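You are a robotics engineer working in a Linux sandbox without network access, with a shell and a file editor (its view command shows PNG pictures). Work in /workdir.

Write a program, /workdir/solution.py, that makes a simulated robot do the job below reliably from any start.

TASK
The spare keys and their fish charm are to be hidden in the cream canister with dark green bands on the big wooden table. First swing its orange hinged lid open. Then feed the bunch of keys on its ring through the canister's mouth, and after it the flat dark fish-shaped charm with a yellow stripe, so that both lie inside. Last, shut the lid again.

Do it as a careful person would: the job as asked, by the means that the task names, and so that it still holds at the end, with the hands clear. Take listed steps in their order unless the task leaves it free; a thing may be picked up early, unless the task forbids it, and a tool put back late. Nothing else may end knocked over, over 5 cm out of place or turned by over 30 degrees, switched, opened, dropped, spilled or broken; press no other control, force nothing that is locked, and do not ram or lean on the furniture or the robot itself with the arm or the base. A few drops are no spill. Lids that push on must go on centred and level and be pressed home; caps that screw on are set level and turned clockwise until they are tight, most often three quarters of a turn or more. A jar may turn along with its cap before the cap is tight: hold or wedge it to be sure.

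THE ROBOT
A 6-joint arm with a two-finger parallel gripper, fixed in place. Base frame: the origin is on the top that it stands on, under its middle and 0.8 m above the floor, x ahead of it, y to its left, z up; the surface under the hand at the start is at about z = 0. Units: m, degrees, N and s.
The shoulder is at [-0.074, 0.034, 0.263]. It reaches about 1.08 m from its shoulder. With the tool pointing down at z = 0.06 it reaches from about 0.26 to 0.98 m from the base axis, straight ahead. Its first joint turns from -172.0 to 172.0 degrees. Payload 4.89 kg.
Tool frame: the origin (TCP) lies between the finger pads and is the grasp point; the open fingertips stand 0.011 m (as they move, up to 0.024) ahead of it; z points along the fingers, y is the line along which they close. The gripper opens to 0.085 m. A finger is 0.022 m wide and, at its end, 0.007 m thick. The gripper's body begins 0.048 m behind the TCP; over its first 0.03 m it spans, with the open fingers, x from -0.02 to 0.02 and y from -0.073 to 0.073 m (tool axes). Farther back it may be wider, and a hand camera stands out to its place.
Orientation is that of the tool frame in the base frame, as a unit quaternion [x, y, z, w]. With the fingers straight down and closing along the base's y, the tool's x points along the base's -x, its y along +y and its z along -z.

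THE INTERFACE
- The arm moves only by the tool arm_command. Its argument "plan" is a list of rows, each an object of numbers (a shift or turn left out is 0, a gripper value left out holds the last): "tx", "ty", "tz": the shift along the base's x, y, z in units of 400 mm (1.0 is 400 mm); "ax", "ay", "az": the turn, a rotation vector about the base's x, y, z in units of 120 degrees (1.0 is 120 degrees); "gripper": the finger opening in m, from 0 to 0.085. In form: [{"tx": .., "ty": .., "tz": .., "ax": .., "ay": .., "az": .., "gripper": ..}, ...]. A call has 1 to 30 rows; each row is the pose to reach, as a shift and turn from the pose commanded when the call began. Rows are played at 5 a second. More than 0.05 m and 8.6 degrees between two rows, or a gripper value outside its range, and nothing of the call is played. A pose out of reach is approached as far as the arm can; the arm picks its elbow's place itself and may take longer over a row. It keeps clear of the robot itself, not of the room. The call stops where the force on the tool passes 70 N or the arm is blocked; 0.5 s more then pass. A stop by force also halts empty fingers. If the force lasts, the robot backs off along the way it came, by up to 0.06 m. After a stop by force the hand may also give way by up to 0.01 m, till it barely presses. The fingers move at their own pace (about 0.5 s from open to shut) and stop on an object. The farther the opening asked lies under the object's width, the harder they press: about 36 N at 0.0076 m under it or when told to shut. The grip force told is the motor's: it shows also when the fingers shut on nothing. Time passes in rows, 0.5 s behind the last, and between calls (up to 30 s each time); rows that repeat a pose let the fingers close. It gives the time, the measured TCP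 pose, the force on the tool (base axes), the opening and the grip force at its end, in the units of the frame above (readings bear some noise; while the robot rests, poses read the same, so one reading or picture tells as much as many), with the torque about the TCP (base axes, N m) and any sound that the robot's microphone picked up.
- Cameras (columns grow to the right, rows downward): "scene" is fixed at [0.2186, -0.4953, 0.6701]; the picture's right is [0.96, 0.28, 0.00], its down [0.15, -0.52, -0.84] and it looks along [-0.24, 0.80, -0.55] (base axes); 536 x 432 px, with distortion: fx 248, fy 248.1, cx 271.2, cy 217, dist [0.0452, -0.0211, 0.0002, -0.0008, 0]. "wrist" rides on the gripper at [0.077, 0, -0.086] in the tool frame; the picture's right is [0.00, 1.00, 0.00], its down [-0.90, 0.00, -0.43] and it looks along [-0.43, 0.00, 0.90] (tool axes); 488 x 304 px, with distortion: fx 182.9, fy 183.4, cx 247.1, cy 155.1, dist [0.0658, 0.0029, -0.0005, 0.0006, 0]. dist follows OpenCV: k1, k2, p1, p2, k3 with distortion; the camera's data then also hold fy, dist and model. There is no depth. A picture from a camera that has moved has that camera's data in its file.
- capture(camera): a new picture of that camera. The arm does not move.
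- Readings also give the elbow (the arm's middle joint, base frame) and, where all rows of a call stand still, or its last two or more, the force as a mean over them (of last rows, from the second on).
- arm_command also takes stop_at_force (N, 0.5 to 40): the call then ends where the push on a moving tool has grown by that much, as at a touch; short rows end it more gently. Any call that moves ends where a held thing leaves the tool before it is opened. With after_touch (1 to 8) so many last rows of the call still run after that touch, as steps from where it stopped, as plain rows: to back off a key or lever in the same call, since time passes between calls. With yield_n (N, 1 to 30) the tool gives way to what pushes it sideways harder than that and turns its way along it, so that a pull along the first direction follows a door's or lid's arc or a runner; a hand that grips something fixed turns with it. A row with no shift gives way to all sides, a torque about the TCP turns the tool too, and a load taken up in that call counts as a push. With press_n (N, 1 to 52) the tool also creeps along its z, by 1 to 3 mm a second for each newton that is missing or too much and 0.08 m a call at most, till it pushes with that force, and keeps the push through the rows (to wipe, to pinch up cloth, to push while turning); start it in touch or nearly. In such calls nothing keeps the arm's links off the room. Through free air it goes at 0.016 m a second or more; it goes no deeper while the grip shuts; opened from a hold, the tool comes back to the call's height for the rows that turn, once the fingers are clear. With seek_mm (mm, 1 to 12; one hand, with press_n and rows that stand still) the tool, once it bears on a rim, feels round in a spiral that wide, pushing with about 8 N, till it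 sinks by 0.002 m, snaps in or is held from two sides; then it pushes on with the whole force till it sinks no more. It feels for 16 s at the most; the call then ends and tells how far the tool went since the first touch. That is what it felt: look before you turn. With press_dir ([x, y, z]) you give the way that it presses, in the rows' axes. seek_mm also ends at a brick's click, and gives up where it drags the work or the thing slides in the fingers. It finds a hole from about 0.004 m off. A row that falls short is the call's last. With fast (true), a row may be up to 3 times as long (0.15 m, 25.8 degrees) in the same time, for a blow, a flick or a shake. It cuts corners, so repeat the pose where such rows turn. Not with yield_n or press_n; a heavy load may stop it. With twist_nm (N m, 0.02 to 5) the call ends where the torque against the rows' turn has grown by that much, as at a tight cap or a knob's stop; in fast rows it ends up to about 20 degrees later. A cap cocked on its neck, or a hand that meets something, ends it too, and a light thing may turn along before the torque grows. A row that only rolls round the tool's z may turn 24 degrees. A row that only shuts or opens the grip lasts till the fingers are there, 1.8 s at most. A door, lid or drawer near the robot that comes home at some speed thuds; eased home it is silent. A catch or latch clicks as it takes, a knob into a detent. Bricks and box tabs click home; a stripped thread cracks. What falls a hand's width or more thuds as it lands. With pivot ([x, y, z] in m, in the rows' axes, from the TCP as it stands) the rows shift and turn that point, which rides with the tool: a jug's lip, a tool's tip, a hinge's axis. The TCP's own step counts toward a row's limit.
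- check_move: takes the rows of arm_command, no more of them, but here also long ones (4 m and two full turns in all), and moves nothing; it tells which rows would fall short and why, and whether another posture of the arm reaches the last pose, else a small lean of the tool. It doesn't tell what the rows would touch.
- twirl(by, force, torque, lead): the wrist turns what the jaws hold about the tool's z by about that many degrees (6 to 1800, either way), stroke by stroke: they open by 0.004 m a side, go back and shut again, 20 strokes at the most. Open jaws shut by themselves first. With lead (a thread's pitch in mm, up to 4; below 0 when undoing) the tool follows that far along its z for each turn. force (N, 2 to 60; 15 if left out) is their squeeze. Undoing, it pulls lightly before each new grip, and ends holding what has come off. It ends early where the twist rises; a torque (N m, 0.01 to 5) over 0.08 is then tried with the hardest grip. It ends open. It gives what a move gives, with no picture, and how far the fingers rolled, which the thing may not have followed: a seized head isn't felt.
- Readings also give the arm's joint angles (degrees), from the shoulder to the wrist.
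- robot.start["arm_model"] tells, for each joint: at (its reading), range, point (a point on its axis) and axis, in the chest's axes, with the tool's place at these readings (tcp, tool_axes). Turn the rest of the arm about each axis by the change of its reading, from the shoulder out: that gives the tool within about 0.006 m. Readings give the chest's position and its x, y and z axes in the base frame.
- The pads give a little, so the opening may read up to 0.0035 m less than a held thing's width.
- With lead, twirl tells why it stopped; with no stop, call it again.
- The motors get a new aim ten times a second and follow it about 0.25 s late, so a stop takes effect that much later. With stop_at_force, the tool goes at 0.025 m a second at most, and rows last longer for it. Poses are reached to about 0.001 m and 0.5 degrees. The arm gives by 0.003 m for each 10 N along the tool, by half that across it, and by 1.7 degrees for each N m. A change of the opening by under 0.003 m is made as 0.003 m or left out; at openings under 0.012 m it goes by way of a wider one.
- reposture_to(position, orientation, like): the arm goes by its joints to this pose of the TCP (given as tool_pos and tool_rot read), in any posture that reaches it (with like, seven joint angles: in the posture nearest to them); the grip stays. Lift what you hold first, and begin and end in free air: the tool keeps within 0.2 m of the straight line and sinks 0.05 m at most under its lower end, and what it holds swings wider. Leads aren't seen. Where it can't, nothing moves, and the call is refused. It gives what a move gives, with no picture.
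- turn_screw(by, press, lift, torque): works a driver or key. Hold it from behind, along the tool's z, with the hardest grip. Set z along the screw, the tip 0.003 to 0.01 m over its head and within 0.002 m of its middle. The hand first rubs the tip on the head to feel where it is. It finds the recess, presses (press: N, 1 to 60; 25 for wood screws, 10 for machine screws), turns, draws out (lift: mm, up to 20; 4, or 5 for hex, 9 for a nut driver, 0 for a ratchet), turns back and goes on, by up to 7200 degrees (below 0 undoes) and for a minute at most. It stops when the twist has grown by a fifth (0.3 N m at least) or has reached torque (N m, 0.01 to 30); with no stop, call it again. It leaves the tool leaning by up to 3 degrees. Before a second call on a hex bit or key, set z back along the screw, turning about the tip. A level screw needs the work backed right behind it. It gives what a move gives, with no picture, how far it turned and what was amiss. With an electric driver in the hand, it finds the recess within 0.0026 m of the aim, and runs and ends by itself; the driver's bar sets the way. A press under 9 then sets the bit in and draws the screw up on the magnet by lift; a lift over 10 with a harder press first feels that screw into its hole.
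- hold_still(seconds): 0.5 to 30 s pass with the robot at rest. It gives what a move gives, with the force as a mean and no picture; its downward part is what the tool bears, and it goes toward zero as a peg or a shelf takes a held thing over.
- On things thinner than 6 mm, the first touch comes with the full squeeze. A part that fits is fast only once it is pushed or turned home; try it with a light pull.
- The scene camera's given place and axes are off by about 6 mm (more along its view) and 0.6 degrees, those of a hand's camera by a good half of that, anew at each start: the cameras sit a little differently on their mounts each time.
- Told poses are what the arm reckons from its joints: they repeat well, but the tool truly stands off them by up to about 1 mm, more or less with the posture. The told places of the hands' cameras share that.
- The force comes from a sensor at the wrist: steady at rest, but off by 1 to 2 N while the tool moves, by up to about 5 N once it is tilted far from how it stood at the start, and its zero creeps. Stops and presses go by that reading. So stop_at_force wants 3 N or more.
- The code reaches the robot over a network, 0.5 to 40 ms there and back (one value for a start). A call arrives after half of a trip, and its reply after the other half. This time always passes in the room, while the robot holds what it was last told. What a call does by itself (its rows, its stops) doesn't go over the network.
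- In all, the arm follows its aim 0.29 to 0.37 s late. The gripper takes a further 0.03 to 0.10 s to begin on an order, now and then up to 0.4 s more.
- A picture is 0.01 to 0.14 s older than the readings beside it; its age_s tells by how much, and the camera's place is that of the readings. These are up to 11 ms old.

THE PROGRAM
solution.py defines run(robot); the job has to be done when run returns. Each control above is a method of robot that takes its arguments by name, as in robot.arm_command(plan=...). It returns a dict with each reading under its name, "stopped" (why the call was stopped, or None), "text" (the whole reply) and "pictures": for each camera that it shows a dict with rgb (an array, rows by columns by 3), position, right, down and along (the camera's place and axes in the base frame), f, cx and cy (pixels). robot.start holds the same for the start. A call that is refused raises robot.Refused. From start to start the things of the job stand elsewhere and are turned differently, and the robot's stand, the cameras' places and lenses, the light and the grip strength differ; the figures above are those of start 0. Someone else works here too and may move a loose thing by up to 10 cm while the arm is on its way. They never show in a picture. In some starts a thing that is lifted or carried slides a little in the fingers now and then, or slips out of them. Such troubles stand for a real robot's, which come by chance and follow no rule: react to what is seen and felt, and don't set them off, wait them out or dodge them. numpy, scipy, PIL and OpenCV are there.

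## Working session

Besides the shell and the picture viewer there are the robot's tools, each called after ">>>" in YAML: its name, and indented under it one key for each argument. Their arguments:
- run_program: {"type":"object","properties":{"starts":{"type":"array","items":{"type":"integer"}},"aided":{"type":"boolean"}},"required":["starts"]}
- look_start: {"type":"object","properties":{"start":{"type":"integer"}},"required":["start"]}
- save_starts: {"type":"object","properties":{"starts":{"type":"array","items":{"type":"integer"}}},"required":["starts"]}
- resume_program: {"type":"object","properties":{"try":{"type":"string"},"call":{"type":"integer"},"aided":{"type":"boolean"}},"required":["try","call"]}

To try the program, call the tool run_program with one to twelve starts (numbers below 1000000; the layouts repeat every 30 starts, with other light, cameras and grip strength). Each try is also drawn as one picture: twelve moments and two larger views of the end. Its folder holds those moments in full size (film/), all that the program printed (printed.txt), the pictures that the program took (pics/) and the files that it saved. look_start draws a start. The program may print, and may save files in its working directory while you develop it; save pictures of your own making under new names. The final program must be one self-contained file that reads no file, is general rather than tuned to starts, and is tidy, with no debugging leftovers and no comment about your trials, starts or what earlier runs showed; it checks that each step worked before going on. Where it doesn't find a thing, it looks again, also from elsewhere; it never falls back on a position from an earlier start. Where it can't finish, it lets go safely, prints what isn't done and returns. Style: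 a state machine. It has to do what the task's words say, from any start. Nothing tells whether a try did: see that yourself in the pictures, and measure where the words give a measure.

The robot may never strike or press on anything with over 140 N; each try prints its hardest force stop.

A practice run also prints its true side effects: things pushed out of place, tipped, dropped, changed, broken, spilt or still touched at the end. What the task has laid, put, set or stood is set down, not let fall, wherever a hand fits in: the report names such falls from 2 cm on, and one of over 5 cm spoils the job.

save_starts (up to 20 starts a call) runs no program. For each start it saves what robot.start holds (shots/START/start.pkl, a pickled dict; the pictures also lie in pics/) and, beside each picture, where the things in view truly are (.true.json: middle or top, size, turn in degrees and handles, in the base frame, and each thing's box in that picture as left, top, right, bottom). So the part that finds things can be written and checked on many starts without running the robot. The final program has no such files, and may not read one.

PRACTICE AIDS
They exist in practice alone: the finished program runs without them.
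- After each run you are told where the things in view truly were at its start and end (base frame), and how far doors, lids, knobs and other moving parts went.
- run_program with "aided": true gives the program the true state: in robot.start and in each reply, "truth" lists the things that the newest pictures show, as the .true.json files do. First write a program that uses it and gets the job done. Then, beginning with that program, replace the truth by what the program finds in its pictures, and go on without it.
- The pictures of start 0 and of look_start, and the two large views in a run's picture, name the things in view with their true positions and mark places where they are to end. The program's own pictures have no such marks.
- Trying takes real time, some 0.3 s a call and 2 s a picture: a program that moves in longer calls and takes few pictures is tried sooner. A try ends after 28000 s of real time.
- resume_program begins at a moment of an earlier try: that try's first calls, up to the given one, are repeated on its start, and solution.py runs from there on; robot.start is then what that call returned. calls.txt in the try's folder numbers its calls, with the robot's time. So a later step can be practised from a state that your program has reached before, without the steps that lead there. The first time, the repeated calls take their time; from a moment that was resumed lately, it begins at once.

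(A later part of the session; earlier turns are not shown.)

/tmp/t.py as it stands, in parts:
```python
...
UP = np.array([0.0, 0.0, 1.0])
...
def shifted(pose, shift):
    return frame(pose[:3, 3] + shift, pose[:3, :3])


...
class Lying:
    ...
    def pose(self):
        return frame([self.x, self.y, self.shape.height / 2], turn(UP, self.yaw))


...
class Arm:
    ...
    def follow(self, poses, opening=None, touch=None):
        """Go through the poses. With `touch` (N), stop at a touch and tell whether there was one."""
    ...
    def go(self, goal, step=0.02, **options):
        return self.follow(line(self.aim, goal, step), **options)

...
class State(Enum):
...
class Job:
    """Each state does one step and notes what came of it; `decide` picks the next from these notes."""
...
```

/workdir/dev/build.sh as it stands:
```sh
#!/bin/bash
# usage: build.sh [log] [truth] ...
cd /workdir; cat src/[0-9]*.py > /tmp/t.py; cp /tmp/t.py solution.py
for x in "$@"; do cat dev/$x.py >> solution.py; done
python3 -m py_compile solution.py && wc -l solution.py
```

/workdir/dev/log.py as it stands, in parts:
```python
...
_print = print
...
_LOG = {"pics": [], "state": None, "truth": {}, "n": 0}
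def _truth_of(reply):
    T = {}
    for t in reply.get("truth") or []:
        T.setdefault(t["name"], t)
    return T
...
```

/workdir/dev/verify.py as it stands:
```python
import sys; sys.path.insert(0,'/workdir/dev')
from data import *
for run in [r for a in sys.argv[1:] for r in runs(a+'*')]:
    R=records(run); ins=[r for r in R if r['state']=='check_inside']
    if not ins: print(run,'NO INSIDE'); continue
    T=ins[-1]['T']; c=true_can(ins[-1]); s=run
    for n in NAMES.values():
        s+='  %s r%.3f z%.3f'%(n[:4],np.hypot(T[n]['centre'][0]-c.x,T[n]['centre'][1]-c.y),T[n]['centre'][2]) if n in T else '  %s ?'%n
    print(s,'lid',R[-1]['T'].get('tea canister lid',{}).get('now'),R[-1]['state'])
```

>>> run_program:
  starts: [53,55,56,58,59,57,46,48,30,31,36,37]
  aided: true

```text
start 53: the program ran to its end; ended at 161 s after 78 calls; force stops 0; side effects: none; picture: runs/023_start53/film.png
truly, at the start (base frame, m): tea canister lid middle [0.616, 0.018, 0.134], turned to -0.0 degrees (shut 0.0, open 110.0); bunch of keys middle [0.384, -0.138, 0.003], turned 74.0 degrees; tea canister middle [0.616, 0.019, 0.065], turned -2.0 degrees; fish magnet middle [0.793, -0.05, 0.003], turned 180.0 degrees
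truly, at the end (base frame, m): tea canister lid middle [0.616, 0.018, 0.134], turned to -0.0 degrees (shut 0.0, open 110.0); tea canister middle [0.616, 0.019, 0.065], turned -4.0 degrees; shelled walnut middle [0.63, 0.17, 0.006], turned 180.0 degrees; shelled walnut middle [0.666, 0.17, 0.006], turned 180.0 degrees; walnut middle [0.493, 0.15, 0.016], turned 123.0 degrees; shelled walnut middle [0.63, 0.206, 0.006], turned -180.0 degrees; shelled walnut middle [0.666, 0.206, 0.006], turned 180.0 degrees; walnut middle [0.493, 0.195, 0.016], turned -10.0 degrees; walnut middle [0.45, 0.15, 0.016], turned 173.0 degrees; cork middle [0.43, 0.03, 0.015], turned 180.0 degrees; walnut middle [0.45, 0.195, 0.015], turned 13.0 degrees; brass pestle middle [0.615, 0.33, 0.075], turned -180.0 degrees; steel catch bowl middle [0.82, 0.21, 0.023], turned 104.0 degrees; brass mortar middle [0.51, 0.39, 0.031], turned -180.0 degrees; ripe tomato middle [0.953, 0.15, 0.023], turned 164.0 degrees; pomegranate middle [0.28, 0.179, 0.034], turned -111.0 degrees
truly, parts that move: tea canister lid turns from 0 (shut) to 110 (open) degrees: -0 at the start, -0 to 106.1 on the way, -0 at the end

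start 55: the program ran to its end; ended at 175 s after 80 calls; force stops 0; side effects: none; picture: runs/023_start55/film.png
truly, at the start (base frame, m): tea canister lid middle [0.426, 0.516, 0.134], turned to -0.0 degrees (shut 0.0, open 110.0); bunch of keys middle [0.23, 0.342, 0.003], turned 106.0 degrees; tea canister middle [0.426, 0.515, 0.065], turned 144.0 degrees; fish magnet middle [0.632, 0.632, 0.003], turned -135.0 degrees; pomegranate press lever middle [-0.395, 0.494, 0.403], turned to 98.0 degrees (shut 0.0, open 100.0); pomegranate middle [-0.017, 0.431, 0.034], turned 2.0 degrees; pomegranate middle [0.044, 0.495, 0.034], turned 81.0 degrees; pomegranate middle [0.045, 0.369, 0.035], turned 5.0 degrees; pomegranate middle [0.107, 0.43, 0.034], turned -66.0 degrees; walnut cracker lever middle [-0.161, 0.826, 0.213], turned to 98.0 degrees (shut 0.0, open 100.0); dried lime middle [-0.056, 0.325, 0.015], turned -73.0 degrees
truly, at the end (base frame, m): tea canister lid middle [0.425, 0.515, 0.134], turned to -0.0 degrees (shut 0.0, open 110.0); tea canister middle [0.424, 0.515, 0.065], turned 144.0 degrees; cork middle [0.318, 0.431, 0.015], turned -135.0 degrees; walnut middle [0.277, 0.561, 0.016], turned 168.0 degrees; walnut middle [0.247, 0.53, 0.016], turned -142.0 degrees; walnut middle [0.246, 0.593, 0.016], turned 35.0 degrees; walnut middle [0.216, 0.563, 0.015], turned 58.0 degrees; shelled walnut middle [0.36, 0.671, 0.006], turned -135.0 degrees; shelled walnut middle [0.386, 0.697, 0.006], turned -135.0 degrees; shelled walnut middle [0.335, 0.697, 0.006], turned -135.0 degrees; shelled walnut middle [0.36, 0.722, 0.006], turned -135.0 degrees; shelled walnut middle [0.309, 0.722, 0.006], turned -135.0 degrees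; pomegranate middle [0.107, 0.43, 0.034], turned -66.0 degrees; shelled walnut middle [0.335, 0.748, 0.006], turned -135.0 degrees; brass pestle middle [0.237, 0.774, 0.075], turned -135.0 degrees; pomegranate middle [0.044, 0.495, 0.034], turned 81.0 degrees
truly, parts that move: tea canister lid turns from 0 (shut) to 110 (open) degrees: -0 at the start, -0 to 104.3 on the way, -0 at the end; pomegranate press lever turns from 0 (shut) to 100 (open) degrees: 98 at the start, 98 to 98 on the way, 98 at the end; walnut cracker lever turns from 0 (shut) to 100 (open) degrees: 98 at the start, 98 to 98 on the way, 98 at the end

start 56: the program ran to its end; ended at 288 s after 143 calls; force stops 1, the hardest at 71 N; side effects: none; picture: runs/023_start56/film.png
truly, at the start (base frame, m): tea canister lid middle [0.036, 0.712, 0.134], turned to -0.0 degrees (shut 0.0, open 110.0); bunch of keys middle [0.045, 0.444, 0.003], turned -54.0 degrees; tea canister middle [0.036, 0.711, 0.065], turned 170.0 degrees; fish magnet middle [0.0, 0.843, 0.003], turned -90.0 degrees
truly, at the end (base frame, m): tea canister lid middle [0.025, 0.713, 0.134], turned to -0.0 degrees (shut 0.0, open 110.0); tea canister middle [0.025, 0.712, 0.065], turned 173.0 degrees; cork middle [-0.08, 0.48, 0.015], turned -90.0 degrees; walnut middle [-0.2, 0.543, 0.016], turned -147.0 degrees; shelled walnut middle [-0.22, 0.68, 0.006], turned -90.0 degrees; shelled walnut middle [-0.22, 0.716, 0.006], turned -90.0 degrees; walnut middle [-0.2, 0.5, 0.016], turned -97.0 degrees; shelled walnut middle [-0.256, 0.68, 0.006], turned -90.0 degrees; walnut middle [-0.245, 0.544, 0.016], turned 80.0 degrees; shelled walnut middle [-0.256, 0.716, 0.006], turned -90.0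 degrees; walnut middle [-0.245, 0.501, 0.015], turned 103.0 degrees; shelled walnut middle [-0.292, 0.68, 0.006], turned -90.0 degrees; shelled walnut middle [-0.292, 0.716, 0.006], turned -90.0 degrees; steel catch bowl middle [-0.26, 0.87, 0.023], turned -166.0 degrees
truly, parts that move: tea canister lid turns from 0 (shut) to 110 (open) degrees: -0 at the start, -0 to 110 on the way, -0 at the end
FEED: the keys slipped out of the fingers
MOVED call 39 t 86 find_thing tea canister [0.037, 0.711] 168.0 -> [0.032, 0.708] 170.0 tool [0.05 0.61 0.3 ] [0.02 0.64 0.26]
FIND_THING: a move was stopped: stopped in row 13: the force on the tool passed its limit at 71 N (the readings are from after the stop); the commanded pose is now the measured one
MOVED call 42 t 95 pick tea canister [0.032, 0.707] 169.0 -> [0.03, 0.68] 177.0 tool [0.01 0.65 0.22] [0.08 0.58 0.19]
MOVED call 43 t 98 pick tea canister [0.03, 0.68] 177.0 -> [0.025, 0.713] 175.0 tool [0.08 0.58 0.19] [0.11 0.54 0.12]
FEED: the keys slipped out of the fingers
FIND_THING: the canister is not where it was
MOVED call 67 t 146 pick bunch of keys [0.061, 0.602] 31.0 -> [0.09, 0.61] 9.0 tool [0.03 0.58 0.03] [0.03 0.58 0.03]
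PICK: the fingers missed the keys
PICK: the keys is not where it was
PICK: the fingers missed the keys

start 58: the program ran to its end; ended at 216 s after 98 calls; force stops 0; side effects: none; picture: runs/023_start58/film.png
truly, at the start (base frame, m): tea canister lid middle [0.489, 0.48, 0.134], turned to -0.0 degrees (shut 0.0, open 110.0); bunch of keys middle [0.322, 0.319, 0.003], turned -21.0 degrees; tea canister middle [0.49, 0.479, 0.065], turned -140.0 degrees; fish magnet middle [0.561, 0.561, 0.003], turned -135.0 degrees; walnut middle [0.207, 0.49, 0.016], turned 168.0 degrees; cork middle [0.247, 0.361, 0.015], turned -135.0 degrees; walnut middle [0.176, 0.459, 0.016], turned -142.0 degrees; walnut middle [0.176, 0.522, 0.016], turned 35.0 degrees; shelled walnut middle [0.29, 0.601, 0.006], turned -135.0 degrees; walnut middle [0.145, 0.492, 0.015], turned 58.0 degrees; shelled walnut middle [0.315, 0.626, 0.006], turned -135.0 degrees; shelled walnut middle [0.264, 0.626, 0.006], turned -135.0 degrees; shelled walnut middle [0.29, 0.652, 0.006], turned -135.0 degrees; shelled walnut middle [0.239, 0.652, 0.006], turned -135.0 degrees; brass pestle middle [0.166, 0.704, 0.075], turned -135.0 degrees; shelled walnut middle [0.264, 0.677, 0.006], turned -135.0 degrees
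truly, at the end (base frame, m): tea canister lid middle [0.49, 0.479, 0.134], turned to -0.0 degrees (shut 0.0, open 110.0); tea canister middle [0.49, 0.478, 0.065], turned -139.0 degrees; cork middle [0.247, 0.361, 0.015], turned -135.0 degrees; walnut middle [0.207, 0.49, 0.016], turned 168.0 degrees; walnut middle [0.176, 0.459, 0.016], turned -142.0 degrees; steel catch bowl middle [0.396, 0.764, 0.023], turned 149.0 degrees; walnut middle [0.145, 0.492, 0.015], turned 58.0 degrees; ripe tomato middle [0.532, 0.816, 0.023], turned -151.0 degrees
truly, parts that move: tea canister lid turns from 0 (shut) to 110 (open) degrees: -0 at the start, -0 to 105 on the way, -0 at the end

start 59: the program ran to its end; ended at 163 s after 75 calls; force stops 0; side effects: none; picture: runs/023_start59/film.png
truly, at the start (base frame, m): tea canister lid middle [0.41, 0.338, 0.134], turned to -0.0 degrees (shut 0.0, open 110.0); bunch of keys middle [0.178, 0.366, 0.003], turned 48.0 degrees; tea canister middle [0.411, 0.339, 0.065], turned -70.0 degrees; fish magnet middle [0.596, 0.596, 0.003], turned -135.0 degrees; walnut cracker lever middle [-0.197, 0.79, 0.213], turned to 98.0 degrees (shut 0.0, open 100.0); pomegranate middle [0.009, 0.459, 0.034], turned 81.0 degrees
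truly, at the end (base frame, m): tea canister lid middle [0.41, 0.337, 0.134], turned to -0.0 degrees (shut 0.0, open 110.0); tea canister middle [0.411, 0.337, 0.065], turned -70.0 degrees; cork middle [0.283, 0.396, 0.015], turned -135.0 degrees; walnut middle [0.242, 0.526, 0.016], turned 168.0 degrees; walnut middle [0.212, 0.495, 0.016], turned -142.0 degrees; shelled walnut middle [0.325, 0.636, 0.006], turned -135.0 degrees; walnut middle [0.211, 0.558, 0.016], turned 35.0 degrees; walnut middle [0.18, 0.527, 0.015], turned 58.0 degrees; shelled walnut middle [0.35, 0.662, 0.006], turned -135.0 degrees; shelled walnut middle [0.299, 0.662, 0.006], turned -135.0 degrees; shelled walnut middle [0.325, 0.687, 0.006], turned -135.0 degrees; pomegranate middle [0.071, 0.395, 0.034], turned -66.0 degrees
truly, parts that move: tea canister lid turns from 0 (shut) to 110 (open) degrees: -0 at the start, -0 to 106.4 on the way, -0 at the end; walnut cracker lever turns from 0 (shut) to 100 (open) degrees: 98 at the start, 98 to 98 on the way, 98 at the end

start 57: the program ran to its end; ended at 224 s after 104 calls; force stops 0; side effects: none; picture: runs/023_start57/film.png
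truly, at the start (base frame, m): tea canister lid middle [0.113, 0.873, 0.134], turned to -0.0 degrees (shut 0.0, open 110.0); bunch of keys middle [0.052, 0.734, 0.003], turned 117.0 degrees; tea canister middle [0.114, 0.873, 0.065], turned -116.0 degrees; fish magnet middle [0.05, 0.993, 0.003], turned -90.0 degrees
truly, at the end (base frame, m): tea canister lid middle [0.104, 0.823, 0.134], turned to -0.0 degrees (shut 0.0, open 110.0); tea canister middle [0.105, 0.823, 0.065], turned -110.0 degrees; cork middle [-0.03, 0.63, 0.015], turned -90.0 degrees; walnut middle [-0.15, 0.693, 0.016], turned -147.0 degrees; walnut middle [-0.15, 0.65, 0.016], turned -97.0 degrees; walnut middle [-0.195, 0.694, 0.016], turned 80.0 degrees; walnut middle [-0.195, 0.651, 0.015], turned 103.0 degrees
truly, parts that move: tea canister lid turns from 0 (shut) to 110 (open) degrees: -0 at the start, -0 to 105.5 on the way, -0 at the end
MOVED call 47 t 113 pick tea canister [0.114, 0.873] -116.0 -> [0.105, 0.823] -110.0 tool [0.07 0.8  0.22] [0.02 0.78 0.12]
PICK: the canister is not where it was
MOVED call 60 t 135 pick bunch of keys [0.053, 0.735] 118.0 -> [0.055, 0.74] 101.0 tool [0.07 0.71 0.03] [0.07 0.71 0.03]
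FEED: the keys slipped out of the fingers

start 46: the program ran to its end; ended at 209 s after 97 calls; force stops 0; side effects: none; picture: runs/023_start46/film.png
truly, at the start (base frame, m): tea canister lid middle [0.118, 0.878, 0.134], turned to -0.0 degrees (shut 0.0, open 110.0); bunch of keys middle [0.108, 0.682, 0.003], turned 74.0 degrees; tea canister middle [0.117, 0.879, 0.065], turned 63.0 degrees; fish magnet middle [0.05, 0.993, 0.003], turned -90.0 degrees
truly, at the end (base frame, m): tea canister lid middle [0.119, 0.879, 0.134], turned to -0.0 degrees (shut 0.0, open 110.0); tea canister middle [0.118, 0.879, 0.065], turned 60.0 degrees; cork middle [-0.03, 0.63, 0.015], turned -90.0 degrees; walnut middle [-0.15, 0.693, 0.016], turned -147.0 degrees; steel catch bowl middle [-0.21, 1.02, 0.023], turned -166.0 degrees; shelled walnut middle [-0.242, 0.866, 0.006], turned -90.0 degrees; walnut middle [-0.15, 0.65, 0.016], turned -97.0 degrees; ripe tomato middle [-0.15, 1.153, 0.023], turned -106.0 degrees; ripe tomato middle [-0.218, 1.153, 0.024], turned -131.0 degrees
truly, parts that move: tea canister lid turns from 0 (shut) to 110 (open) degrees: -0 at the start, -0 to 107 on the way, -0 at the end

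start 48: the program ran to its end; ended at 179 s after 81 calls; force stops 0; side effects: none; picture: runs/023_start48/film.png
truly, at the start (base frame, m): tea canister lid middle [0.638, 0.491, 0.134], turned to -0.0 degrees (shut 0.0, open 110.0); bunch of keys middle [0.421, 0.523, 0.003], turned -45.0 degrees; tea canister middle [0.637, 0.49, 0.065], turned 112.0 degrees; fish magnet middle [0.702, 0.632, 0.003], turned -135.0 degrees; pomegranate middle [0.177, 0.43, 0.034], turned -66.0 degrees; walnut middle [0.318, 0.53, 0.016], turned -142.0 degrees; cork middle [0.389, 0.431, 0.015], turned -135.0 degrees; walnut middle [0.287, 0.563, 0.015], turned 58.0 degrees; walnut middle [0.348, 0.561, 0.016], turned 168.0 degrees; walnut middle [0.317, 0.593, 0.016], turned 35.0 degrees; pomegranate middle [0.115, 0.495, 0.034], turned 81.0 degrees; pomegranate middle [0.116, 0.369, 0.035], turned 5.0 degrees; pomegranate middle [0.053, 0.431, 0.034], turned 2.0 degrees; brass pestle middle [0.307, 0.774, 0.075], turned -135.0 degrees; shelled walnut middle [0.431, 0.672, 0.006], turned -135.0 degrees
truly, at the end (base frame, m): tea canister lid middle [0.638, 0.49, 0.134], turned to -0.0 degrees (shut 0.0, open 110.0); tea canister middle [0.637, 0.489, 0.065], turned 112.0 degrees; cork middle [0.389, 0.431, 0.015], turned -135.0 degrees; walnut middle [0.348, 0.561, 0.016], turned 168.0 degrees; shelled walnut middle [0.431, 0.672, 0.006], turned -135.0 degrees; shelled walnut middle [0.456, 0.697, 0.006], turned -135.0 degrees; walnut middle [0.318, 0.53, 0.016], turned -142.0 degrees; walnut middle [0.317, 0.593, 0.016], turned 35.0 degrees; shelled walnut middle [0.405, 0.697, 0.006], turned -135.0 degrees; shelled walnut middle [0.431,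 0.722, 0.006], turned -135.0 degrees; walnut middle [0.287, 0.563, 0.015], turned 58.0 degrees; shelled walnut middle [0.38, 0.722, 0.006], turned -135.0 degrees; shelled walnut middle [0.405, 0.748, 0.006], turned -135.0 degrees; steel catch bowl middle [0.537, 0.834, 0.023], turned 149.0 degrees; brass pestle middle [0.307, 0.774, 0.075], turned -135.0 degrees
truly, parts that move: tea canister lid turns from 0 (shut) to 110 (open) degrees: -0 at the start, -0 to 106.3 on the way, -0 at the end

start 30: the program ran to its end; ended at 177 s after 81 calls; force stops 0; side effects: none; picture: runs/023_start30/film.png
truly, at the start (base frame, m): tea canister lid middle [0.426, 0.492, 0.134], turned to -0.0 degrees (shut 0.0, open 110.0); bunch of keys middle [0.409, 0.317, 0.003], turned 67.0 degrees; tea canister middle [0.426, 0.491, 0.065], turned 156.0 degrees; fish magnet middle [0.667, 0.596, 0.003], turned -135.0 degrees
truly, at the end (base frame, m): tea canister lid middle [0.426, 0.492, 0.134], turned to -0.0 degrees (shut 0.0, open 110.0); tea canister middle [0.425, 0.491, 0.065], turned 156.0 degrees; cork middle [0.353, 0.396, 0.015], turned -135.0 degrees; walnut middle [0.313, 0.526, 0.016], turned 168.0 degrees; walnut middle [0.282, 0.495, 0.016], turned -142.0 degrees; walnut middle [0.282, 0.558, 0.016], turned 35.0 degrees; walnut middle [0.251, 0.527, 0.015], turned 58.0 degrees; shelled walnut middle [0.396, 0.636, 0.006], turned -135.0 degrees; shelled walnut middle [0.421, 0.662, 0.006], turned -135.0 degrees; shelled walnut middle [0.37, 0.662, 0.006], turned -135.0 degrees; pomegranate middle [0.142, 0.395, 0.034], turned -66.0 degrees; shelled walnut middle [0.396, 0.687, 0.006], turned -135.0 degrees; shelled walnut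 middle [0.345, 0.687, 0.006], turned -135.0 degrees; shelled walnut middle [0.37, 0.713, 0.006], turned -135.0 degrees; brass pestle middle [0.272, 0.739, 0.075], turned -135.0 degrees; pomegranate middle [0.079, 0.459, 0.034], turned 81.0 degrees
truly, parts that move: tea canister lid turns from 0 (shut) to 110 (open) degrees: -0 at the start, -0 to 106 on the way, -0 at the end

start 31: the program ran to its end; ended at 179 s after 83 calls; force stops 0; side effects: none; picture: runs/023_start31/film.png
truly, at the start (base frame, m): tea canister lid middle [0.468, -0.526, 0.134], turned to -0.0 degrees (shut 0.0, open 110.0); bunch of keys middle [0.267, -0.448, 0.003], turned -4.0 degrees; tea canister middle [0.469, -0.525, 0.065], turned -57.0 degrees; fish magnet middle [0.596, -0.667, 0.003], turned 135.0 degrees
truly, at the end (base frame, m): tea canister lid middle [0.53, -0.569, 0.134], turned to -0.0 degrees (shut 0.0, open 110.0); shelled walnut middle [0.636, -0.396, 0.006], turned 135.0 degrees; walnut middle [0.525, -0.313, 0.016], turned 78.0 degrees; steel catch bowl middle [0.799, -0.502, 0.023], turned 59.0 degrees; cork middle [0.396, -0.354, 0.015], turned 135.0 degrees; walnut middle [0.557, -0.282, 0.016], turned -55.0 degrees; walnut middle [0.495, -0.282, 0.016], turned 128.0 degrees; brass pestle middle [0.739, -0.272, 0.075], turned 135.0 degrees; walnut middle [0.527, -0.251, 0.015], turned -32.0 degrees; ripe tomato middle [0.851, -0.639, 0.023], turned 119.0 degrees; ripe tomato middle [0.899, -0.59, 0.024], turned 94.0 degrees; ripe tomato middle [0.897, -0.685, 0.024], turned 145.0 degrees; ripe tomato middle [0.945, -0.638, 0.024], turned -141.0 degrees
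truly, parts that move: tea canister lid turns from 0 (shut) to 110 (open) degrees: -0 at the start, -0 to 107.3 on the way, -0 at the end
LIFT_LID: the canister is not where it was
MOVED call 12 t 35 check_canister tea canister [0.469, -0.525] -57.0 -> [0.532, -0.568] -57.0 tool [ 0.39 -0.58  0.18] [ 0.49 -0.61  0.21]

start 36: the program ran to its end; ended at 161 s after 78 calls; force stops 0; side effects: none; picture: runs/023_start36/film.png
truly, at the start (base frame, m): tea canister lid middle [0.448, 0.479, 0.134], turned to -0.0 degrees (shut 0.0, open 110.0); bunch of keys middle [0.599, 0.384, 0.003], turned -46.0 degrees; tea canister middle [0.447, 0.479, 0.065], turned 40.0 degrees; fish magnet middle [0.632, 0.561, 0.003], turned -135.0 degrees
truly, at the end (base frame, m): tea canister lid middle [0.447, 0.48, 0.134], turned to -0.0 degrees (shut 0.0, open 110.0); tea canister middle [0.446, 0.48, 0.065], turned 40.0 degrees; shelled walnut middle [0.386, 0.626, 0.006], turned -135.0 degrees; walnut middle [0.277, 0.49, 0.016], turned 168.0 degrees; shelled walnut middle [0.36, 0.652, 0.006], turned -135.0 degrees; walnut middle [0.246, 0.522, 0.016], turned 35.0 degrees; walnut middle [0.247, 0.459, 0.016], turned -142.0 degrees; cork middle [0.318, 0.361, 0.015], turned -135.0 degrees; walnut middle [0.216, 0.492, 0.015], turned 58.0 degrees; brass pestle middle [0.237, 0.704, 0.075], turned -135.0 degrees; steel catch bowl middle [0.467, 0.764, 0.023], turned 149.0 degrees; brass mortar middle [0.12, 0.672, 0.031], turned -135.0 degrees; pomegranate middle [0.107, 0.36, 0.034], turned -66.0 degrees; ripe tomato middle [0.603, 0.816, 0.023], turned -151.0 degrees; pomegranate middle [0.044, 0.424, 0.034], turned 81.0 degrees; ripe tomato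 middle [0.555, 0.864, 0.024], turned -176.0 degrees
truly, parts that move: tea canister lid turns from 0 (shut) to 110 (open) degrees: -0 at the start, -0 to 105.8 on the way, -0 at the end

start 37: the program ran to its end; ended at 168 s after 79 calls; force stops 0; side effects: none; picture: runs/023_start37/film.png
truly, at the start (base frame, m): tea canister lid middle [0.06, 0.549, 0.134], turned to -0.0 degrees (shut 0.0, open 110.0); bunch of keys middle [0.097, 0.754, 0.003], turned -107.0 degrees; tea canister middle [0.059, 0.549, 0.065], turned 80.0 degrees; fish magnet middle [0.0, 0.893, 0.003], turned -90.0 degrees; pomegranate middle [-0.229, 0.38, 0.034], turned -21.0 degrees
truly, at the end (base frame, m): tea canister lid middle [0.06, 0.549, 0.134], turned to -0.0 degrees (shut 0.0, open 110.0); tea canister middle [0.059, 0.549, 0.065], turned 80.0 degrees; cork middle [-0.08, 0.53, 0.015], turned -90.0 degrees; walnut middle [-0.2, 0.55, 0.016], turned -97.0 degrees; walnut middle [-0.2, 0.593, 0.016], turned -147.0 degrees; walnut middle [-0.245, 0.551, 0.015], turned 103.0 degrees; walnut middle [-0.245, 0.594, 0.016], turned 80.0 degrees; shelled walnut middle [-0.22, 0.73, 0.006], turned -90.0 degrees; shelled walnut middle [-0.22, 0.766, 0.006], turned -90.0 degrees; shelled walnut middle [-0.256, 0.73, 0.006], turned -90.0 degrees; pomegranate middle [-0.229, 0.293, 0.035], turned 50.0 degrees; shelled walnut middle [-0.256, 0.766, 0.006], turned -90.0 degrees; shelled walnut middle [-0.292, 0.73, 0.006], turned -90.0 degrees; pomegranate middle [-0.319, 0.381, 0.034], turned 126.0 degrees; shelled walnut middle [-0.292, 0.766, 0.006], turned -90.0 degrees
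truly, parts that move: tea canister lid turns from 0 (shut) to 110 (open) degrees: -0 at the start, -0 to 106 on the way, -0 at the end
```

```bash
cd /workdir; python3 dev/verify.py 023; sed -n '/== feed/,$p' runs/023_start56/log.txt | cut -c1-230 | head -100
```

```text
023_start30  bunc r0.002 z0.007  fish r0.001 z0.014 lid -0.0 check_canister
023_start31  bunc r0.004 z0.007  fish r0.006 z0.017 lid -0.0 check_canister
023_start36  bunc r0.005 z0.007  fish r0.001 z0.029 lid -0.0 check_canister
023_start37  bunc r0.007 z0.013  fish r0.005 z0.007 lid -0.0 check_canister
023_start46  bunc r0.008 z0.007  fish r0.016 z0.014 lid -0.0 check_canister
023_start48  bunc r0.004 z0.007  fish r0.009 z0.016 lid -0.0 check_canister
023_start53  bunc r0.004 z0.018  fish r0.030 z0.039 lid -0.0 check_canister
023_start55  bunc r0.003 z0.007  fish r0.001 z0.015 lid -0.0 check_canister
023_start56  bunc r0.005 z0.007  fish r0.008 z0.016 lid -0.0 check_canister
023_start57  bunc r0.008 z0.021  fish r0.017 z0.020 lid -0.0 check_canister
023_start58  bunc r0.003 z0.007  fish r0.007 z0.014 lid -0.0 check_canister
023_start59  bunc r0.001 z0.007  fish r0.001 z0.014 lid -0.0 check_canister
== feed keys can 0.0391 0.7102 yaw 78.0 lid 105.1 cpu 7.7
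    37 t80.1 rows 14  p [0.0649 0.4761 0.2949] err [-0.3 -0.2 -0.4] F [0.8, -0.8, -0.9] op 0.0088  
    38 t83.1 rows 14  p [0.0509 0.6094 0.2986] err [  6.9 -32.9  -0.9] F [0.6, -0.8, -0.2] op 0.0 stopped in row 12: the held thing left the tool; t ['heard: thud']
FEED: the keys slipped out of the fingers
== find_thing keys can 0.0391 0.7102 yaw 78.0 lid 105.1 cpu 8.1
    39 t86.5 rows 16  p [0.02   0.6414 0.2557] err [ 7.2 -6.1 37.8] F [0.3, -0.1, -0.3] op 0.0 stopped in row 13: the force on the tool passed it 
MOVED call 39 t 86 find_thing tea canister [0.037, 0.711] 168.0 -> [0.032, 0.708] 170.0 tool [0.05 0.61 0.3 ] [0.02 0.64 0.26]
FIND_THING: a move was stopped: stopped in row 13: the force on the tool passed its limit at 71 N (the readings are from after the stop); the commanded pose is now the measured one
== find_thing keys can 0.0391 0.7102 yaw 78.0 lid 105.1 cpu 8.4
    40 t88.3 rows 4  p [0.0134 0.6466 0.2179] err [ 0.6 -0.9 -0. ] F [0.3, -0.5, 0.2] op 0.0  
   pic 41 eye [0.0524 0.6066 0.32  ] keys [0.05, 0.556, 0.003] -7.0/180 gnet [0.0, 0.843, 0.003] -90.0/0 ster [0.032, 0.707, 0.065] 169.0/0  lid [0.018, 0.634, 0.181] 110.0/None
      follow_canister 0.0342 0.7051 yaw 78.6 lid 107.3
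      mark_shift [ 1.1 -1.5  0. ]
      find keys 0.0526 0.5572 yaw 349.0 face 1
== pick keys can 0.0391 0.7102 yaw 78.0 lid 105.1 cpu 11.2
    42 t94.6 rows 14  p [0.077  0.5833 0.1872] err [ 0.9 -0.5 -0.5] F [0.3, 0.9, 0.6] op 0.0  
MOVED call 42 t 95 pick tea canister [0.032, 0.707] 169.0 -> [0.03, 0.68] 177.0 tool [0.01 0.65 0.22] [0.08 0.58 0.19]
    43 t97.8 rows 13  p [0.1056 0.543  0.1208] err [ 0.9 -0.3 -0.6] F [0.2, 0.3, 0.1] op 0.0  
MOVED call 43 t 98 pick tea canister [0.03, 0.68] 177.0 -> [0.025, 0.713] 175.0 tool [0.08 0.58 0.19] [0.11 0.54 0.12]
   pic 44 eye [0.0543 0.5556 0.2231] keys [0.05, 0.556, 0.003] -7.0/180 gnet [0.0, 0.843, 0.003] -90.0/0 ster [0.025, 0.713, 0.065] 175.0/0  lid [0.019, 0.642, 0.182] 107.3/None
      follow_canister None
      mark_shift [ 1.3  0.3 -0. ]
      find keys 0.0517 0.5557 yaw 350.0 face 1
    45 t100.3 rows 6  p [0.084  0.5498 0.0742] err [ 0.8 -0.4 -0. ] F [0.7, -0.6, 0.7] op 0.0168  
   pic 46 eye [0.009  0.5625 0.1608] keys [0.05, 0.556, 0.003] -7.0/180 gnet [0.0, 0.843, 0.003] -90.0/0 ster [0.025, 0.713, 0.065] 175.0/0  lid [0.019, 0.642, 0.182] 107.3/None
      follow_canister None
      mark_shift [ 0.2 -0.4 -0. ]
      find keys 0.0523 0.5566 yaw 349.0 face 1
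      grasp 0.032 0.0 180 tilt 0 cost 0.07
    47 t101.5 rows 1  p [0.0841 0.5499 0.0584] err [ 0.4 -0.6 -0.7] F [0.6, -0.3, 0.3] op 0.0168  
    48 t103.5 rows 7 {'stop_at_force': 4.0} p [0.0843 0.5503 0.0326] err [ 0.6 -0.2 -0.5] F [0.6, -0.3, 0.0] op 0.0168  
    49 t106.5 rows 15 {'stop_at_force': 4.0} p [0.0843 0.5504 0.0241] err [ 0.6 -0.1  5. ] F [0.3, -0.6, 0.6] op 0.0168 stopped in row 12: the force on the tool changed b 
    50 t107.3 rows 1  p [0.0834 0.5498 0.025 ] err [-0.3 -0.7  0.2] F [0.1, -0.2, -0.2] op 0.0168  
    51 t108.5 rows 2  p [0.0834 0.5499 0.0248] err [-0.3 -0.6  0. ] F [0.5, -0.4, -0.5] op 0.0088  
    52 t110.4 rows 6  p [0.0833 0.5494 0.0742] err [-0.1 -0.5 -0.6] F [0.7, -0.2, -1.2] op 0.0088  
== feed keys can 0.0391 0.7102 yaw 78.0 lid 105.1 cpu 12.7
    53 t113.7 rows 18  p [0.0816 0.5556 0.2948] err [ 21.  -73.8  -2. ] F [0.7, -0.3, -0.3] op 0.0 stopped in row 10: the held thing left the tool; t ['heard: thud']
FEED: the keys slipped out of the fingers
== find_thing keys can 0.0391 0.7102 yaw 78.0 lid 105.1 cpu 13.6
    54 t117.4 rows 14  p [0.1252 0.5117 0.2315] err [-0.3 -0.   0.3] F [0.8, 0.2, -0.3] op 0.0  
   pic 55 eye [0.078  0.4544 0.3208] keys [0.061, 0.602, 0.003] 31.0/180 gnet [0.0, 0.843, 0.003] -90.0/0 ster [0.025, 0.713, 0.065] 175.0/0  lid [0.019, 0.642, 0.182] 107.3/None
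      follow_canister 0.0286 0.7123 yaw 80.2 lid 104.1
FIND_THING: the canister is not where it was
== check_canister keys can 0.0286 0.7123 yaw 80.2 lid 104.1 cpu 14.0
    56 t120.4 rows 11  p [0.0754 0.7386 0.2679] err [ 0.1 -0.7 -0. ] F [0.5, -0.1, -0.3] op 0.0  
   pic 57 eye [0.0296 0.7107 0.3703] keys [0.061, 0.602, 0.003] 31.0/180 gnet [0.0, 0.843, 0.003] -90.0/0 ster [0.025, 0.713, 0.065] 175.0/0  lid [0.019, 0.642, 0.182] 107.3/None
      survey_canister 0.0273 0.7124 yaw 84.3 lid 106.2
== find_thing keys can 0.0273 0.7124 yaw 84.3 lid 106.2 cpu 14.6
      mark_shift None
      find None
      mark_shift [1.1 1.2 0. ]
      find keys 0.0624 0.6014 yaw 27.0 face 1
== pick keys can 0.0273 0.7124 yaw 84.3 lid 106.2 cpu 18.6
    58 t129.8 rows 19  p [0.0317 0.6271 0.3154] err [-0.2 -0.8 -0.3] F [0.9, 0.6, -0.3] op 0.0  
    59 t134.3 rows 19  p [0.0158 0.5472 0.118 ] err [ 0.2 -0.6  0.1] F [0.8, -0.8, -0.4] op 0.0  
   pic 60 eye [0.0631 0.5492 0.2238] keys [0.061, 0.602, 0.003] 31.0/180 gnet [0.0, 0.843, 0.003] -90.0/0 ster [0.025, 0.713, 0.065] 175.0/0  lid [0.019, 0.642, 0.182] 107.3/None
      follow_canister 0.0275 0.7141 yaw 84.2 lid 106.0
      mark_shift [ 1.1  1.6 -0. ]
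      find keys 0.0615 0.6014 yaw 27.0 face 1
    61 t137.1 rows 7  p [0.0293 0.5838 0.0755] err [-0.1 -0.2  0.1] F [0.7, -1.7, 0.3] op 0.0349  
   pic 62 eye [0.0345 0.5851 0.191 ] keys [0.061, 0.602, 0.003] 31.0/180 gnet [0.0, 0.843, 0.003] -90.0/0 ster [0.025, 0.713, 0.065] 175.0/0  lid [0.019, 0.642, 0.182] 107.3/None
      follow_canister None
      mark_shift [-0.9  1.2  0. ]
      find keys 0.0621 0.6008 yaw 29.0 face 1
      grasp -0.03 -0.001 0 tilt 39 cost 4.16
    63 t138.5 rows 1  p [0.0305 0.5821 0.0597] err [-0.1 -0.2 -0.2] F [0.6, -1.7, -0.2] op 0.0349  
    64 t140.5 rows 7 {'stop_at_force': 4.0} p [0.0305 0.5818 0.0338] err [-0.1 -0.5 -0.1] F [0.4, -2.2, 0.3] op 0.0349  
    65 t143.5 rows 14 {'stop_at_force': 4.0} p [0.0303 0.582  0.0246] err [-0.3 -0.3  4.7] F [0.5, -1.8, 0.7] op 0.0349 stopped in row 13: the force on the tool changed b 
    66 t144.3 rows 1  p [0.031  0.5824 0.0257] err [0.4 0.1 0. ] F [0.4, -1.3, 0.3] op 0.0349  
    67 t145.8 rows 2  p [0.0311 0.5823 0.0256] err [ 0.5  0.  -0.1] F [0.8, -1.5, 0.3] op 0.0  
MOVED call 67 t 146 pick bunch of keys [0.061, 0.602] 31.0 -> [0.09, 0.61] 9.0 tool [0.03 0.58 0.03] [0.03 0.58 0.03]
    68 t146.6 rows 1  p [0.0314 0.5826 0.0278] err [0.3 0.3 0.2] F [0.4, -1.9, -0.2] op 0.0349  
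    69 t147.8 rows 3  p [0.0311 0.5822 0.077 ] err [ 0.  -0.1 -0.6] F [0.4, -1.1, -1.1] op 0.0349  
PICK: the fingers missed the keys
== pick keys can 0.0273 0.7124 yaw 84.3 lid 106.2 cpu 20.7
    70 t150.5 rows 7  p [0.0151 0.5477 0.1177] err [-0.2  0.5 -0.3] F [1.0, -0.5, -1.2] op 0.0349  
   pic 71 eye [0.062  0.5503 0.2236] keys [0.09, 0.61, 0.003] 9.0/180 gnet [0.0, 0.843, 0.003] -90.0/0 ster [0.025, 0.713, 0.065] 175.0/0  lid [0.019, 0.642, 0.182] 107.3/None
      follow_canister 0.0274 0.7141 yaw 84.2 lid 106.0
      mark_shift [ 0.4  1.5 -0. ]
      find keys 0.0921 0.6092 yaw 5.0 face 1
    72 t155.9 rows 20  p [0.1232 0.6119 0.0767] err [ 0.1 -0.   0.3] F [0.3, 0.7, 0.2] op 0.0168  
   pic 73 eye [0.2232 0.6198 0.1354] keys [0.09, 0.61, 0.003] 9.0/180 gnet [0.0, 0.843, 0.003] -90.0/0 ster [0.025, 0.713, 0.065] 175.0/0  lid [0.019, 0.642, 0.182] 107.3/None
      follow_canister None
      find None
PICK: the keys is not where it was
== find_thing keys can 0.0273 0.7124 yaw 84.3 lid 106.2 cpu 22.4
    74 t159.5 rows 11  p [0.0851 0.6104 0.1955] err [ 0.4 -0.2  0.2] F [1.1, 0.0, -0.7] op 0.0168  
    75 t162.1 rows 10  p [0.0526 0.6129 0.225 ] err [0.5 0.2 0.3] F [0.1, -0.7, -0.7] op 0.0168  
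   pic 76 eye [0.0906 0.5586 0.3208] keys [0.09, 0.61, 0.003] 9.0/180 gnet [0.0, 0.843, 0.003] -90.0/0 ster [0.025, 0.712, 0.065] 173.0/0  lid [0.017, 0.645, 0.184] 102.6/None
      follow_canister None
      mark_shift [1.  0.6 0. ]
      find keys 0.0927 0.6104 yaw 4.0 face 1
== pick keys can 0.0273 0.7124 yaw 84.3 lid 106.2 cpu 24.7
    77 t167.2 rows 11  p [0.0617 0.5845 0.1944] err [ 0.4  0.2 -0. ] F [0.7, 0.0, 0.3] op 0.0168  
    78 t170.1 rows 11  p [0.0662 0.5636 0.1215] err [ 0.5 -0.1  0.1] F [0.7, -0.2, 0.5] op 0.0168  
   pic 79 eye [0.0936 0.6096 0.224 ] keys [0.09, 0.61, 0.003] 9.0/180 gnet [0.0, 0.843, 0.003] -90.0/0 ster [0.025, 0.712, 0.065] 173.0/0  lid [0.017, 0.645, 0.184] 102.6/None
      follow_canister 0.0266 0.7141 yaw 84.0 lid 105.8
      mark_shift [1.1 0.5 0. ]
      find keys 0.0921 0.6098 yaw 6.0 face 1
    80 t173.5 rows 11  p [0.1055 0.5999 0.2296] err [ 0.4 -0.4 -0.4] F [0.5, 0.1, -0.2] op 0.0168  
```

```bash
cd /workdir; cat > dev/exp_slip.py <<'E'

def _feed(self):
    def rel():
        T = _truth_of(_LOG["reply"]).get("bunch of keys")
        if T: _print("t %.1f op %.4f gf %.0f rel" % (_LOG["reply"]["t"], self.arm.opening, _LOG["reply"]["gripper_force"]), np.round(1000 * (np.array(T["centre"]) - self.arm.pose[:3, 3]) @ self.arm.pose[:3, :3], 1), T.get("tilt"))
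    rel()
    for k in range(4):
        self.arm.follow(np.array([self.arm.aim] * 15)); rel()
    for k in range(10):
        try: self.arm.go(shifted(self.arm.aim, (0.08 if k % 2 == 0 else -0.08) * UP), 0.025)
        except Setback as e: _print(e)
        rel()
        if self.arm.opening < 0.004: break
    self.held = None; self.waiting = []; self.visits[State.SHUT_LID] = 99
Job.feed = _feed
E
dev/build.sh log exp_slip; grep -h -B3 "slipped" runs/02[0-3]*/log.txt | grep -v pic | cut -c1-150
```

```text
1608 solution.py
    62 t134.5 rows 2  p [0.1302 0.4693 0.027 ] err [ 0.3 -0.3  0.6] F [-0.4, 0.2, 0.4] op 0.0084  
    63 t136.6 rows 6  p [0.13   0.4691 0.0769] err [-0.2 -0.2 -0.1] F [0.1, 0.2, -0.8] op 0.0 stopped in row 6: the held thing left the tool; th 
PICK: the keys slipped out of the fingers
--
    35 t84.8 rows 1  p [0.444  0.5011 0.0249] err [-0.1  0.1  0.2] F [0.4, 0.4, 0.2] op 0.0166  
    36 t86.0 rows 2  p [0.444  0.5011 0.0249] err [-0.1  0.1  0.2] F [0.3, 0.4, 0.5] op 0.0089  
    37 t87.4 rows 6  p [0.4435 0.5011 0.0632] err [ -0.5   0.  -11.7] F [-0.1, 0.2, -0.5] op 0.0 stopped in row 5: the held thing left the tool; th 
PICK: the keys slipped out of the fingers
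--
    36 t80.6 rows 6  p [0.4178 0.2638 0.0754] err [-0.1  0.1 -0.4] F [0.4, 0.3, -1.0] op 0.0089  
== feed keys can 0.4336 0.4696 yaw -110.8 lid 104.0 cpu 6.6
    37 t82.2 rows 19  p [0.4177 0.2637 0.1544] err [ -29.8 -222.   -44.2] F [0.1, -0.2, -0.9] op 0.0 stopped in row 4: the held thing left the tool; t
FEED: the keys slipped out of the fingers
--
== feed keys can 0.0391 0.7102 yaw 78.0 lid 105.1 cpu 7.7
    37 t80.1 rows 14  p [0.0649 0.4761 0.2949] err [-0.3 -0.2 -0.4] F [0.8, -0.8, -0.9] op 0.0088  
    38 t83.1 rows 14  p [0.0509 0.6094 0.2986] err [  6.9 -32.9  -0.9] F [0.6, -0.8, -0.2] op 0.0 stopped in row 12: the held thing left the tool; t [
FEED: the keys slipped out of the fingers
--
    52 t110.4 rows 6  p [0.0833 0.5494 0.0742] err [-0.1 -0.5 -0.6] F [0.7, -0.2, -1.2] op 0.0088  
== feed keys can 0.0391 0.7102 yaw 78.0 lid 105.1 cpu 12.7
    53 t113.7 rows 18  p [0.0816 0.5556 0.2948] err [ 21.  -73.8  -2. ] F [0.7, -0.3, -0.3] op 0.0 stopped in row 10: the held thing left the tool; t 
FEED: the keys slipped out of the fingers
--
    65 t143.5 rows 3  p [0.1168 0.8289 0.2149] err [-0.4 -0.5 -0.2] F [-1.2, 0.5, 0.2] op 0.0252  
    66 t146.3 rows 12 {'stop_at_force': 3.0} p [0.117  0.8285 0.1678] err [-0.2 -0.9  0.7] F [-0.3, 1.1, 0.5] op 0.0 stopped in row 12: the held thing
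    67 t147.9 rows 5  p [0.1175 0.8296 0.2147] err [ 0.3  0.2 -0.4] F [-1.5, 0.9, 0.2] op 0.0  
FEED: the keys slipped out of the fingers
```

>>> run_program:
  starts: [56,30,19]
  aided: true

```text
start 56: the program ran to its end; ended at 104 s after 51 calls; force stops 0; side effects: house keys is still touched; picture: runs/024_start56/film.png
truly, at the start (base frame, m): tea canister lid middle [0.036, 0.712, 0.134], turned to -0.0 degrees (shut 0.0, open 110.0); bunch of keys middle [0.045, 0.444, 0.003], turned -54.0 degrees; tea canister middle [0.036, 0.711, 0.065], turned 170.0 degrees; fish magnet middle [0.0, 0.843, 0.003], turned -90.0 degrees
truly, at the end (base frame, m): tea canister lid middle [0.024, 0.641, 0.183], turned to 106.2 degrees (shut 0.0, open 110.0); bunch of keys middle [0.045, 0.443, 0.082], turned -54.0 degrees; tea canister middle [0.037, 0.711, 0.065], turned 170.0 degrees; fish magnet middle [0.0, 0.843, 0.003], turned -90.0 degrees; cork middle [-0.08, 0.48, 0.015], turned -90.0 degrees; walnut middle [-0.2, 0.5, 0.016], turned -97.0 degrees; walnut middle [-0.2, 0.543, 0.016], turned -147.0 degrees; pomegranate middle [-0.229, 0.33, 0.034], turned -21.0 degrees; walnut middle [-0.245, 0.501, 0.015], turned 103.0 degrees; walnut middle [-0.245, 0.544, 0.016], turned 80.0 degrees; pomegranate middle [-0.319, 0.331, 0.034], turned 126.0 degrees; shelled walnut middle [-0.22, 0.68, 0.006], turned -90.0 degrees; shelled walnut middle [-0.22, 0.716, 0.006], turned -90.0 degrees; shelled walnut middle [-0.256, 0.68, 0.006], turned -90.0 degrees; pomegranate middle [-0.317, 0.243, 0.034], turned 47.0 degrees; shelled walnut middle [-0.256, 0.716, 0.006], turned -90.0 degrees
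truly, parts that move: tea canister lid turns from 0 (shut) to 110 (open) degrees: -0 at the start, -0 to 106.2 on the way, 106.2 at the end
t 74.3 op 0.0084 gf 37 rel [33.6 -0.2 21.6] 0
t 77.9 op 0.0084 gf 37 rel [33.7 -0.1 21.6] 0
t 81.5 op 0.0084 gf 37 rel [33.7 -0.1 21.6] 0
t 85.2 op 0.0084 gf 37 rel [33.7 -0.1 21.6] 0
t 88.8 op 0.0084 gf 36 rel [33.7 -0.1 21.6] 0
t 90.2 op 0.0084 gf 37 rel [33.9  0.1 21.6] 0
t 91.6 op 0.0084 gf 36 rel [33.6 -0.2 21.6] 0
t 93.0 op 0.0084 gf 36 rel [33.1 -0.3 21.1] 0
t 94.5 op 0.0084 gf 37 rel [33.9 -0.1 21.9] 0
t 95.9 op 0.0084 gf 37 rel [33.9 -0.2 21.5] 0
t 97.3 op 0.0084 gf 37 rel [33.6 -0.4 21. ] 0
t 98.7 op 0.0084 gf 37 rel [33.9  0.1 21.5] 0
t 100.2 op 0.0084 gf 36 rel [33.6 -0.3 22.9] 2
t 101.6 op 0.0084 gf 38 rel [33.1 -0.3 23.2] 2
t 103.0 op 0.0084 gf 37 rel [33.1 -0.6 23.1] 2
Gave up at SHUT_LID. Not done: the lid shut over them.

start 30: the program ran to its end; ended at 109 s after 51 calls; force stops 0; side effects: house keys is still touched; picture: runs/024_start30/film.png
truly, at the start (base frame, m): tea canister lid middle [0.426, 0.492, 0.134], turned to -0.0 degrees (shut 0.0, open 110.0); bunch of keys middle [0.409, 0.317, 0.003], turned 67.0 degrees; tea canister middle [0.426, 0.491, 0.065], turned 156.0 degrees; fish magnet middle [0.667, 0.596, 0.003], turned -135.0 degrees
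truly, at the end (base frame, m): tea canister lid middle [0.397, 0.426, 0.183], turned to 105.3 degrees (shut 0.0, open 110.0); bunch of keys middle [0.409, 0.317, 0.083], turned 66.0 degrees; tea canister middle [0.425, 0.49, 0.065], turned 156.0 degrees; fish magnet middle [0.667, 0.596, 0.003], turned -135.0 degrees; cork middle [0.353, 0.396, 0.015], turned -135.0 degrees; walnut middle [0.282, 0.495, 0.016], turned -142.0 degrees; walnut middle [0.313, 0.526, 0.016], turned 168.0 degrees; walnut middle [0.251, 0.527, 0.015], turned 58.0 degrees; walnut middle [0.282, 0.558, 0.016], turned 35.0 degrees; pomegranate middle [0.142, 0.395, 0.034], turned -66.0 degrees; pomegranate middle [0.08, 0.334, 0.035], turned 5.0 degrees; pomegranate middle [0.079, 0.459, 0.034], turned 81.0 degrees; pomegranate middle [0.018, 0.396, 0.034], turned 2.0 degrees; brass pestle middle [0.272, 0.739, 0.075], turned -135.0 degrees
truly, parts that move: tea canister lid turns from 0 (shut) to 110 (open) degrees: -0 at the start, -0 to 105.3 on the way, 105.3 at the end
t 79.5 op 0.0085 gf 23 rel [38.6  1.4 16.1] 0
t 83.1 op 0.0085 gf 22 rel [38.7  1.5 16. ] 0
t 86.7 op 0.0085 gf 22 rel [38.7  1.5 16. ] 0
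t 90.3 op 0.0085 gf 23 rel [38.7  1.5 16. ] 0
t 93.9 op 0.0085 gf 23 rel [38.7  1.5 16. ] 0
t 95.3 op 0.0085 gf 23 rel [38.8  1.4 15.9] 0
t 96.7 op 0.0085 gf 23 rel [38.8  1.6 15.6] 0
t 98.1 op 0.0085 gf 23 rel [39.   1.6 15.9] 0
t 99.5 op 0.0085 gf 22 rel [38.7  0.6 16.1] 0
t 100.9 op 0.0085 gf 23 rel [38.6  1.3 15.4] 0
t 102.3 op 0.0085 gf 23 rel [38.7  1.6 15.5] 0
t 103.7 op 0.0085 gf 23 rel [38.5  1.6 15.9] 0
t 105.0 op 0.0085 gf 22 rel [38.6  0.8 16.3] 0
t 106.5 op 0.0085 gf 23 rel [38.7  1.5 15.5] 0
t 107.8 op 0.0085 gf 22 rel [39.1  0.8 16.4] 0
Gave up at SHUT_LID. Not done: the lid shut over them.

start 19: the program ran to its end; ended at 109 s after 51 calls; force stops 0; side effects: house keys is still touched; picture: runs/024_start19/film.png
truly, at the start (base frame, m): tea canister lid middle [0.431, 0.47, 0.134], turned to -0.0 degrees (shut 0.0, open 110.0); bunch of keys middle [0.391, 0.285, 0.003], turned -36.0 degrees; tea canister middle [0.431, 0.471, 0.065], turned -21.0 degrees; fish magnet middle [0.667, 0.596, 0.003], turned -135.0 degrees; walnut cracker lever middle [-0.126, 0.79, 0.213], turned to 98.0 degrees (shut 0.0, open 100.0); brass mortar middle [0.156, 0.707, 0.031], turned -135.0 degrees; pomegranate middle [0.079, 0.459, 0.034], turned 81.0 degrees; brass pestle middle [0.272, 0.739, 0.075], turned -135.0 degrees; walnut middle [0.251, 0.527, 0.015], turned 58.0 degrees; pomegranate middle [0.142, 0.395, 0.034], turned -66.0 degrees; walnut middle [0.282, 0.557, 0.016], turned 35.0 degrees; pomegranate middle [0.018, 0.396, 0.034], turned 2.0 degrees; walnut middle [0.282, 0.495, 0.016], turned -142.0 degrees; walnut middle [0.313, 0.525, 0.016], turned 168.0 degrees; pomegranate middle [0.08, 0.334, 0.035], turned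 5.0 degrees
truly, at the end (base frame, m): tea canister lid middle [0.457, 0.537, 0.183], turned to 105.2 degrees (shut 0.0, open 110.0); bunch of keys middle [0.39, 0.284, 0.083], turned -38.0 degrees; tea canister middle [0.433, 0.472, 0.065], turned -21.0 degrees; fish magnet middle [0.667, 0.596, 0.003], turned -135.0 degrees; cork middle [0.354, 0.396, 0.015], turned -135.0 degrees; walnut middle [0.282, 0.495, 0.016], turned -142.0 degrees; walnut middle [0.313, 0.525, 0.016], turned 168.0 degrees; pomegranate middle [0.142, 0.395, 0.034], turned -66.0 degrees; walnut middle [0.251, 0.527, 0.015], turned 58.0 degrees; walnut middle [0.282, 0.557, 0.016], turned 35.0 degrees; pomegranate middle [0.08, 0.334, 0.035], turned 5.0 degrees; shelled walnut middle [0.396, 0.636, 0.006], turned -135.0 degrees; dried lime middle [0.043, 0.227, 0.015], turned 76.0 degrees; pomegranate middle [0.079, 0.459, 0.034], turned 81.0 degrees; shelled walnut middle [0.421, 0.662, 0.006], turned -135.0 degrees; shelled walnut middle [0.37, 0.662, 0.006], turned -135.0 degrees
truly, parts that move: tea canister lid turns from 0 (shut) to 110 (open) degrees: -0 at the start, -0 to 105.2 on the way, 105.2 at the end; walnut cracker lever turns from 0 (shut) to 100 (open) degrees: 98 at the start, 98 to 98 on the way, 98 at the end
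t 79.4 op 0.0089 gf 39 rel [34.2  0.6 22.4] 0
t 83.0 op 0.0089 gf 40 rel [34.2  0.6 22.3] 0
t 86.7 op 0.0089 gf 40 rel [34.2  0.6 22.2] 0
t 90.3 op 0.0085 gf 40 rel [34.2  0.6 22.3] 0
t 93.9 op 0.0085 gf 40 rel [34.2  0.6 22.2] 0
t 95.3 op 0.0085 gf 40 rel [34.1  0.8 22.6] 0
t 96.7 op 0.0085 gf 40 rel [34.2  0.2 21.9] 0
t 98.1 op 0.0085 gf 40 rel [34.9  0.2 22.4] 0
t 99.5 op 0.0085 gf 40 rel [34.3  0.4 22.5] 0
t 100.9 op 0.0085 gf 40 rel [34.7  0.1 21.8] 0
t 102.3 op 0.0085 gf 40 rel [34.4  0.2 22. ] 0
t 103.8 op 0.0085 gf 40 rel [34.3  0.9 22.4] 0
t 105.2 op 0.0085 gf 40 rel [34.4  0.5 22.3] 0
t 106.6 op 0.0085 gf 40 rel [33.9  0.4 22.3] 0
t 108.0 op 0.0085 gf 40 rel [34.1  0.3 22.3] 0
Gave up at SHUT_LID. Not done: the lid shut over them.
```

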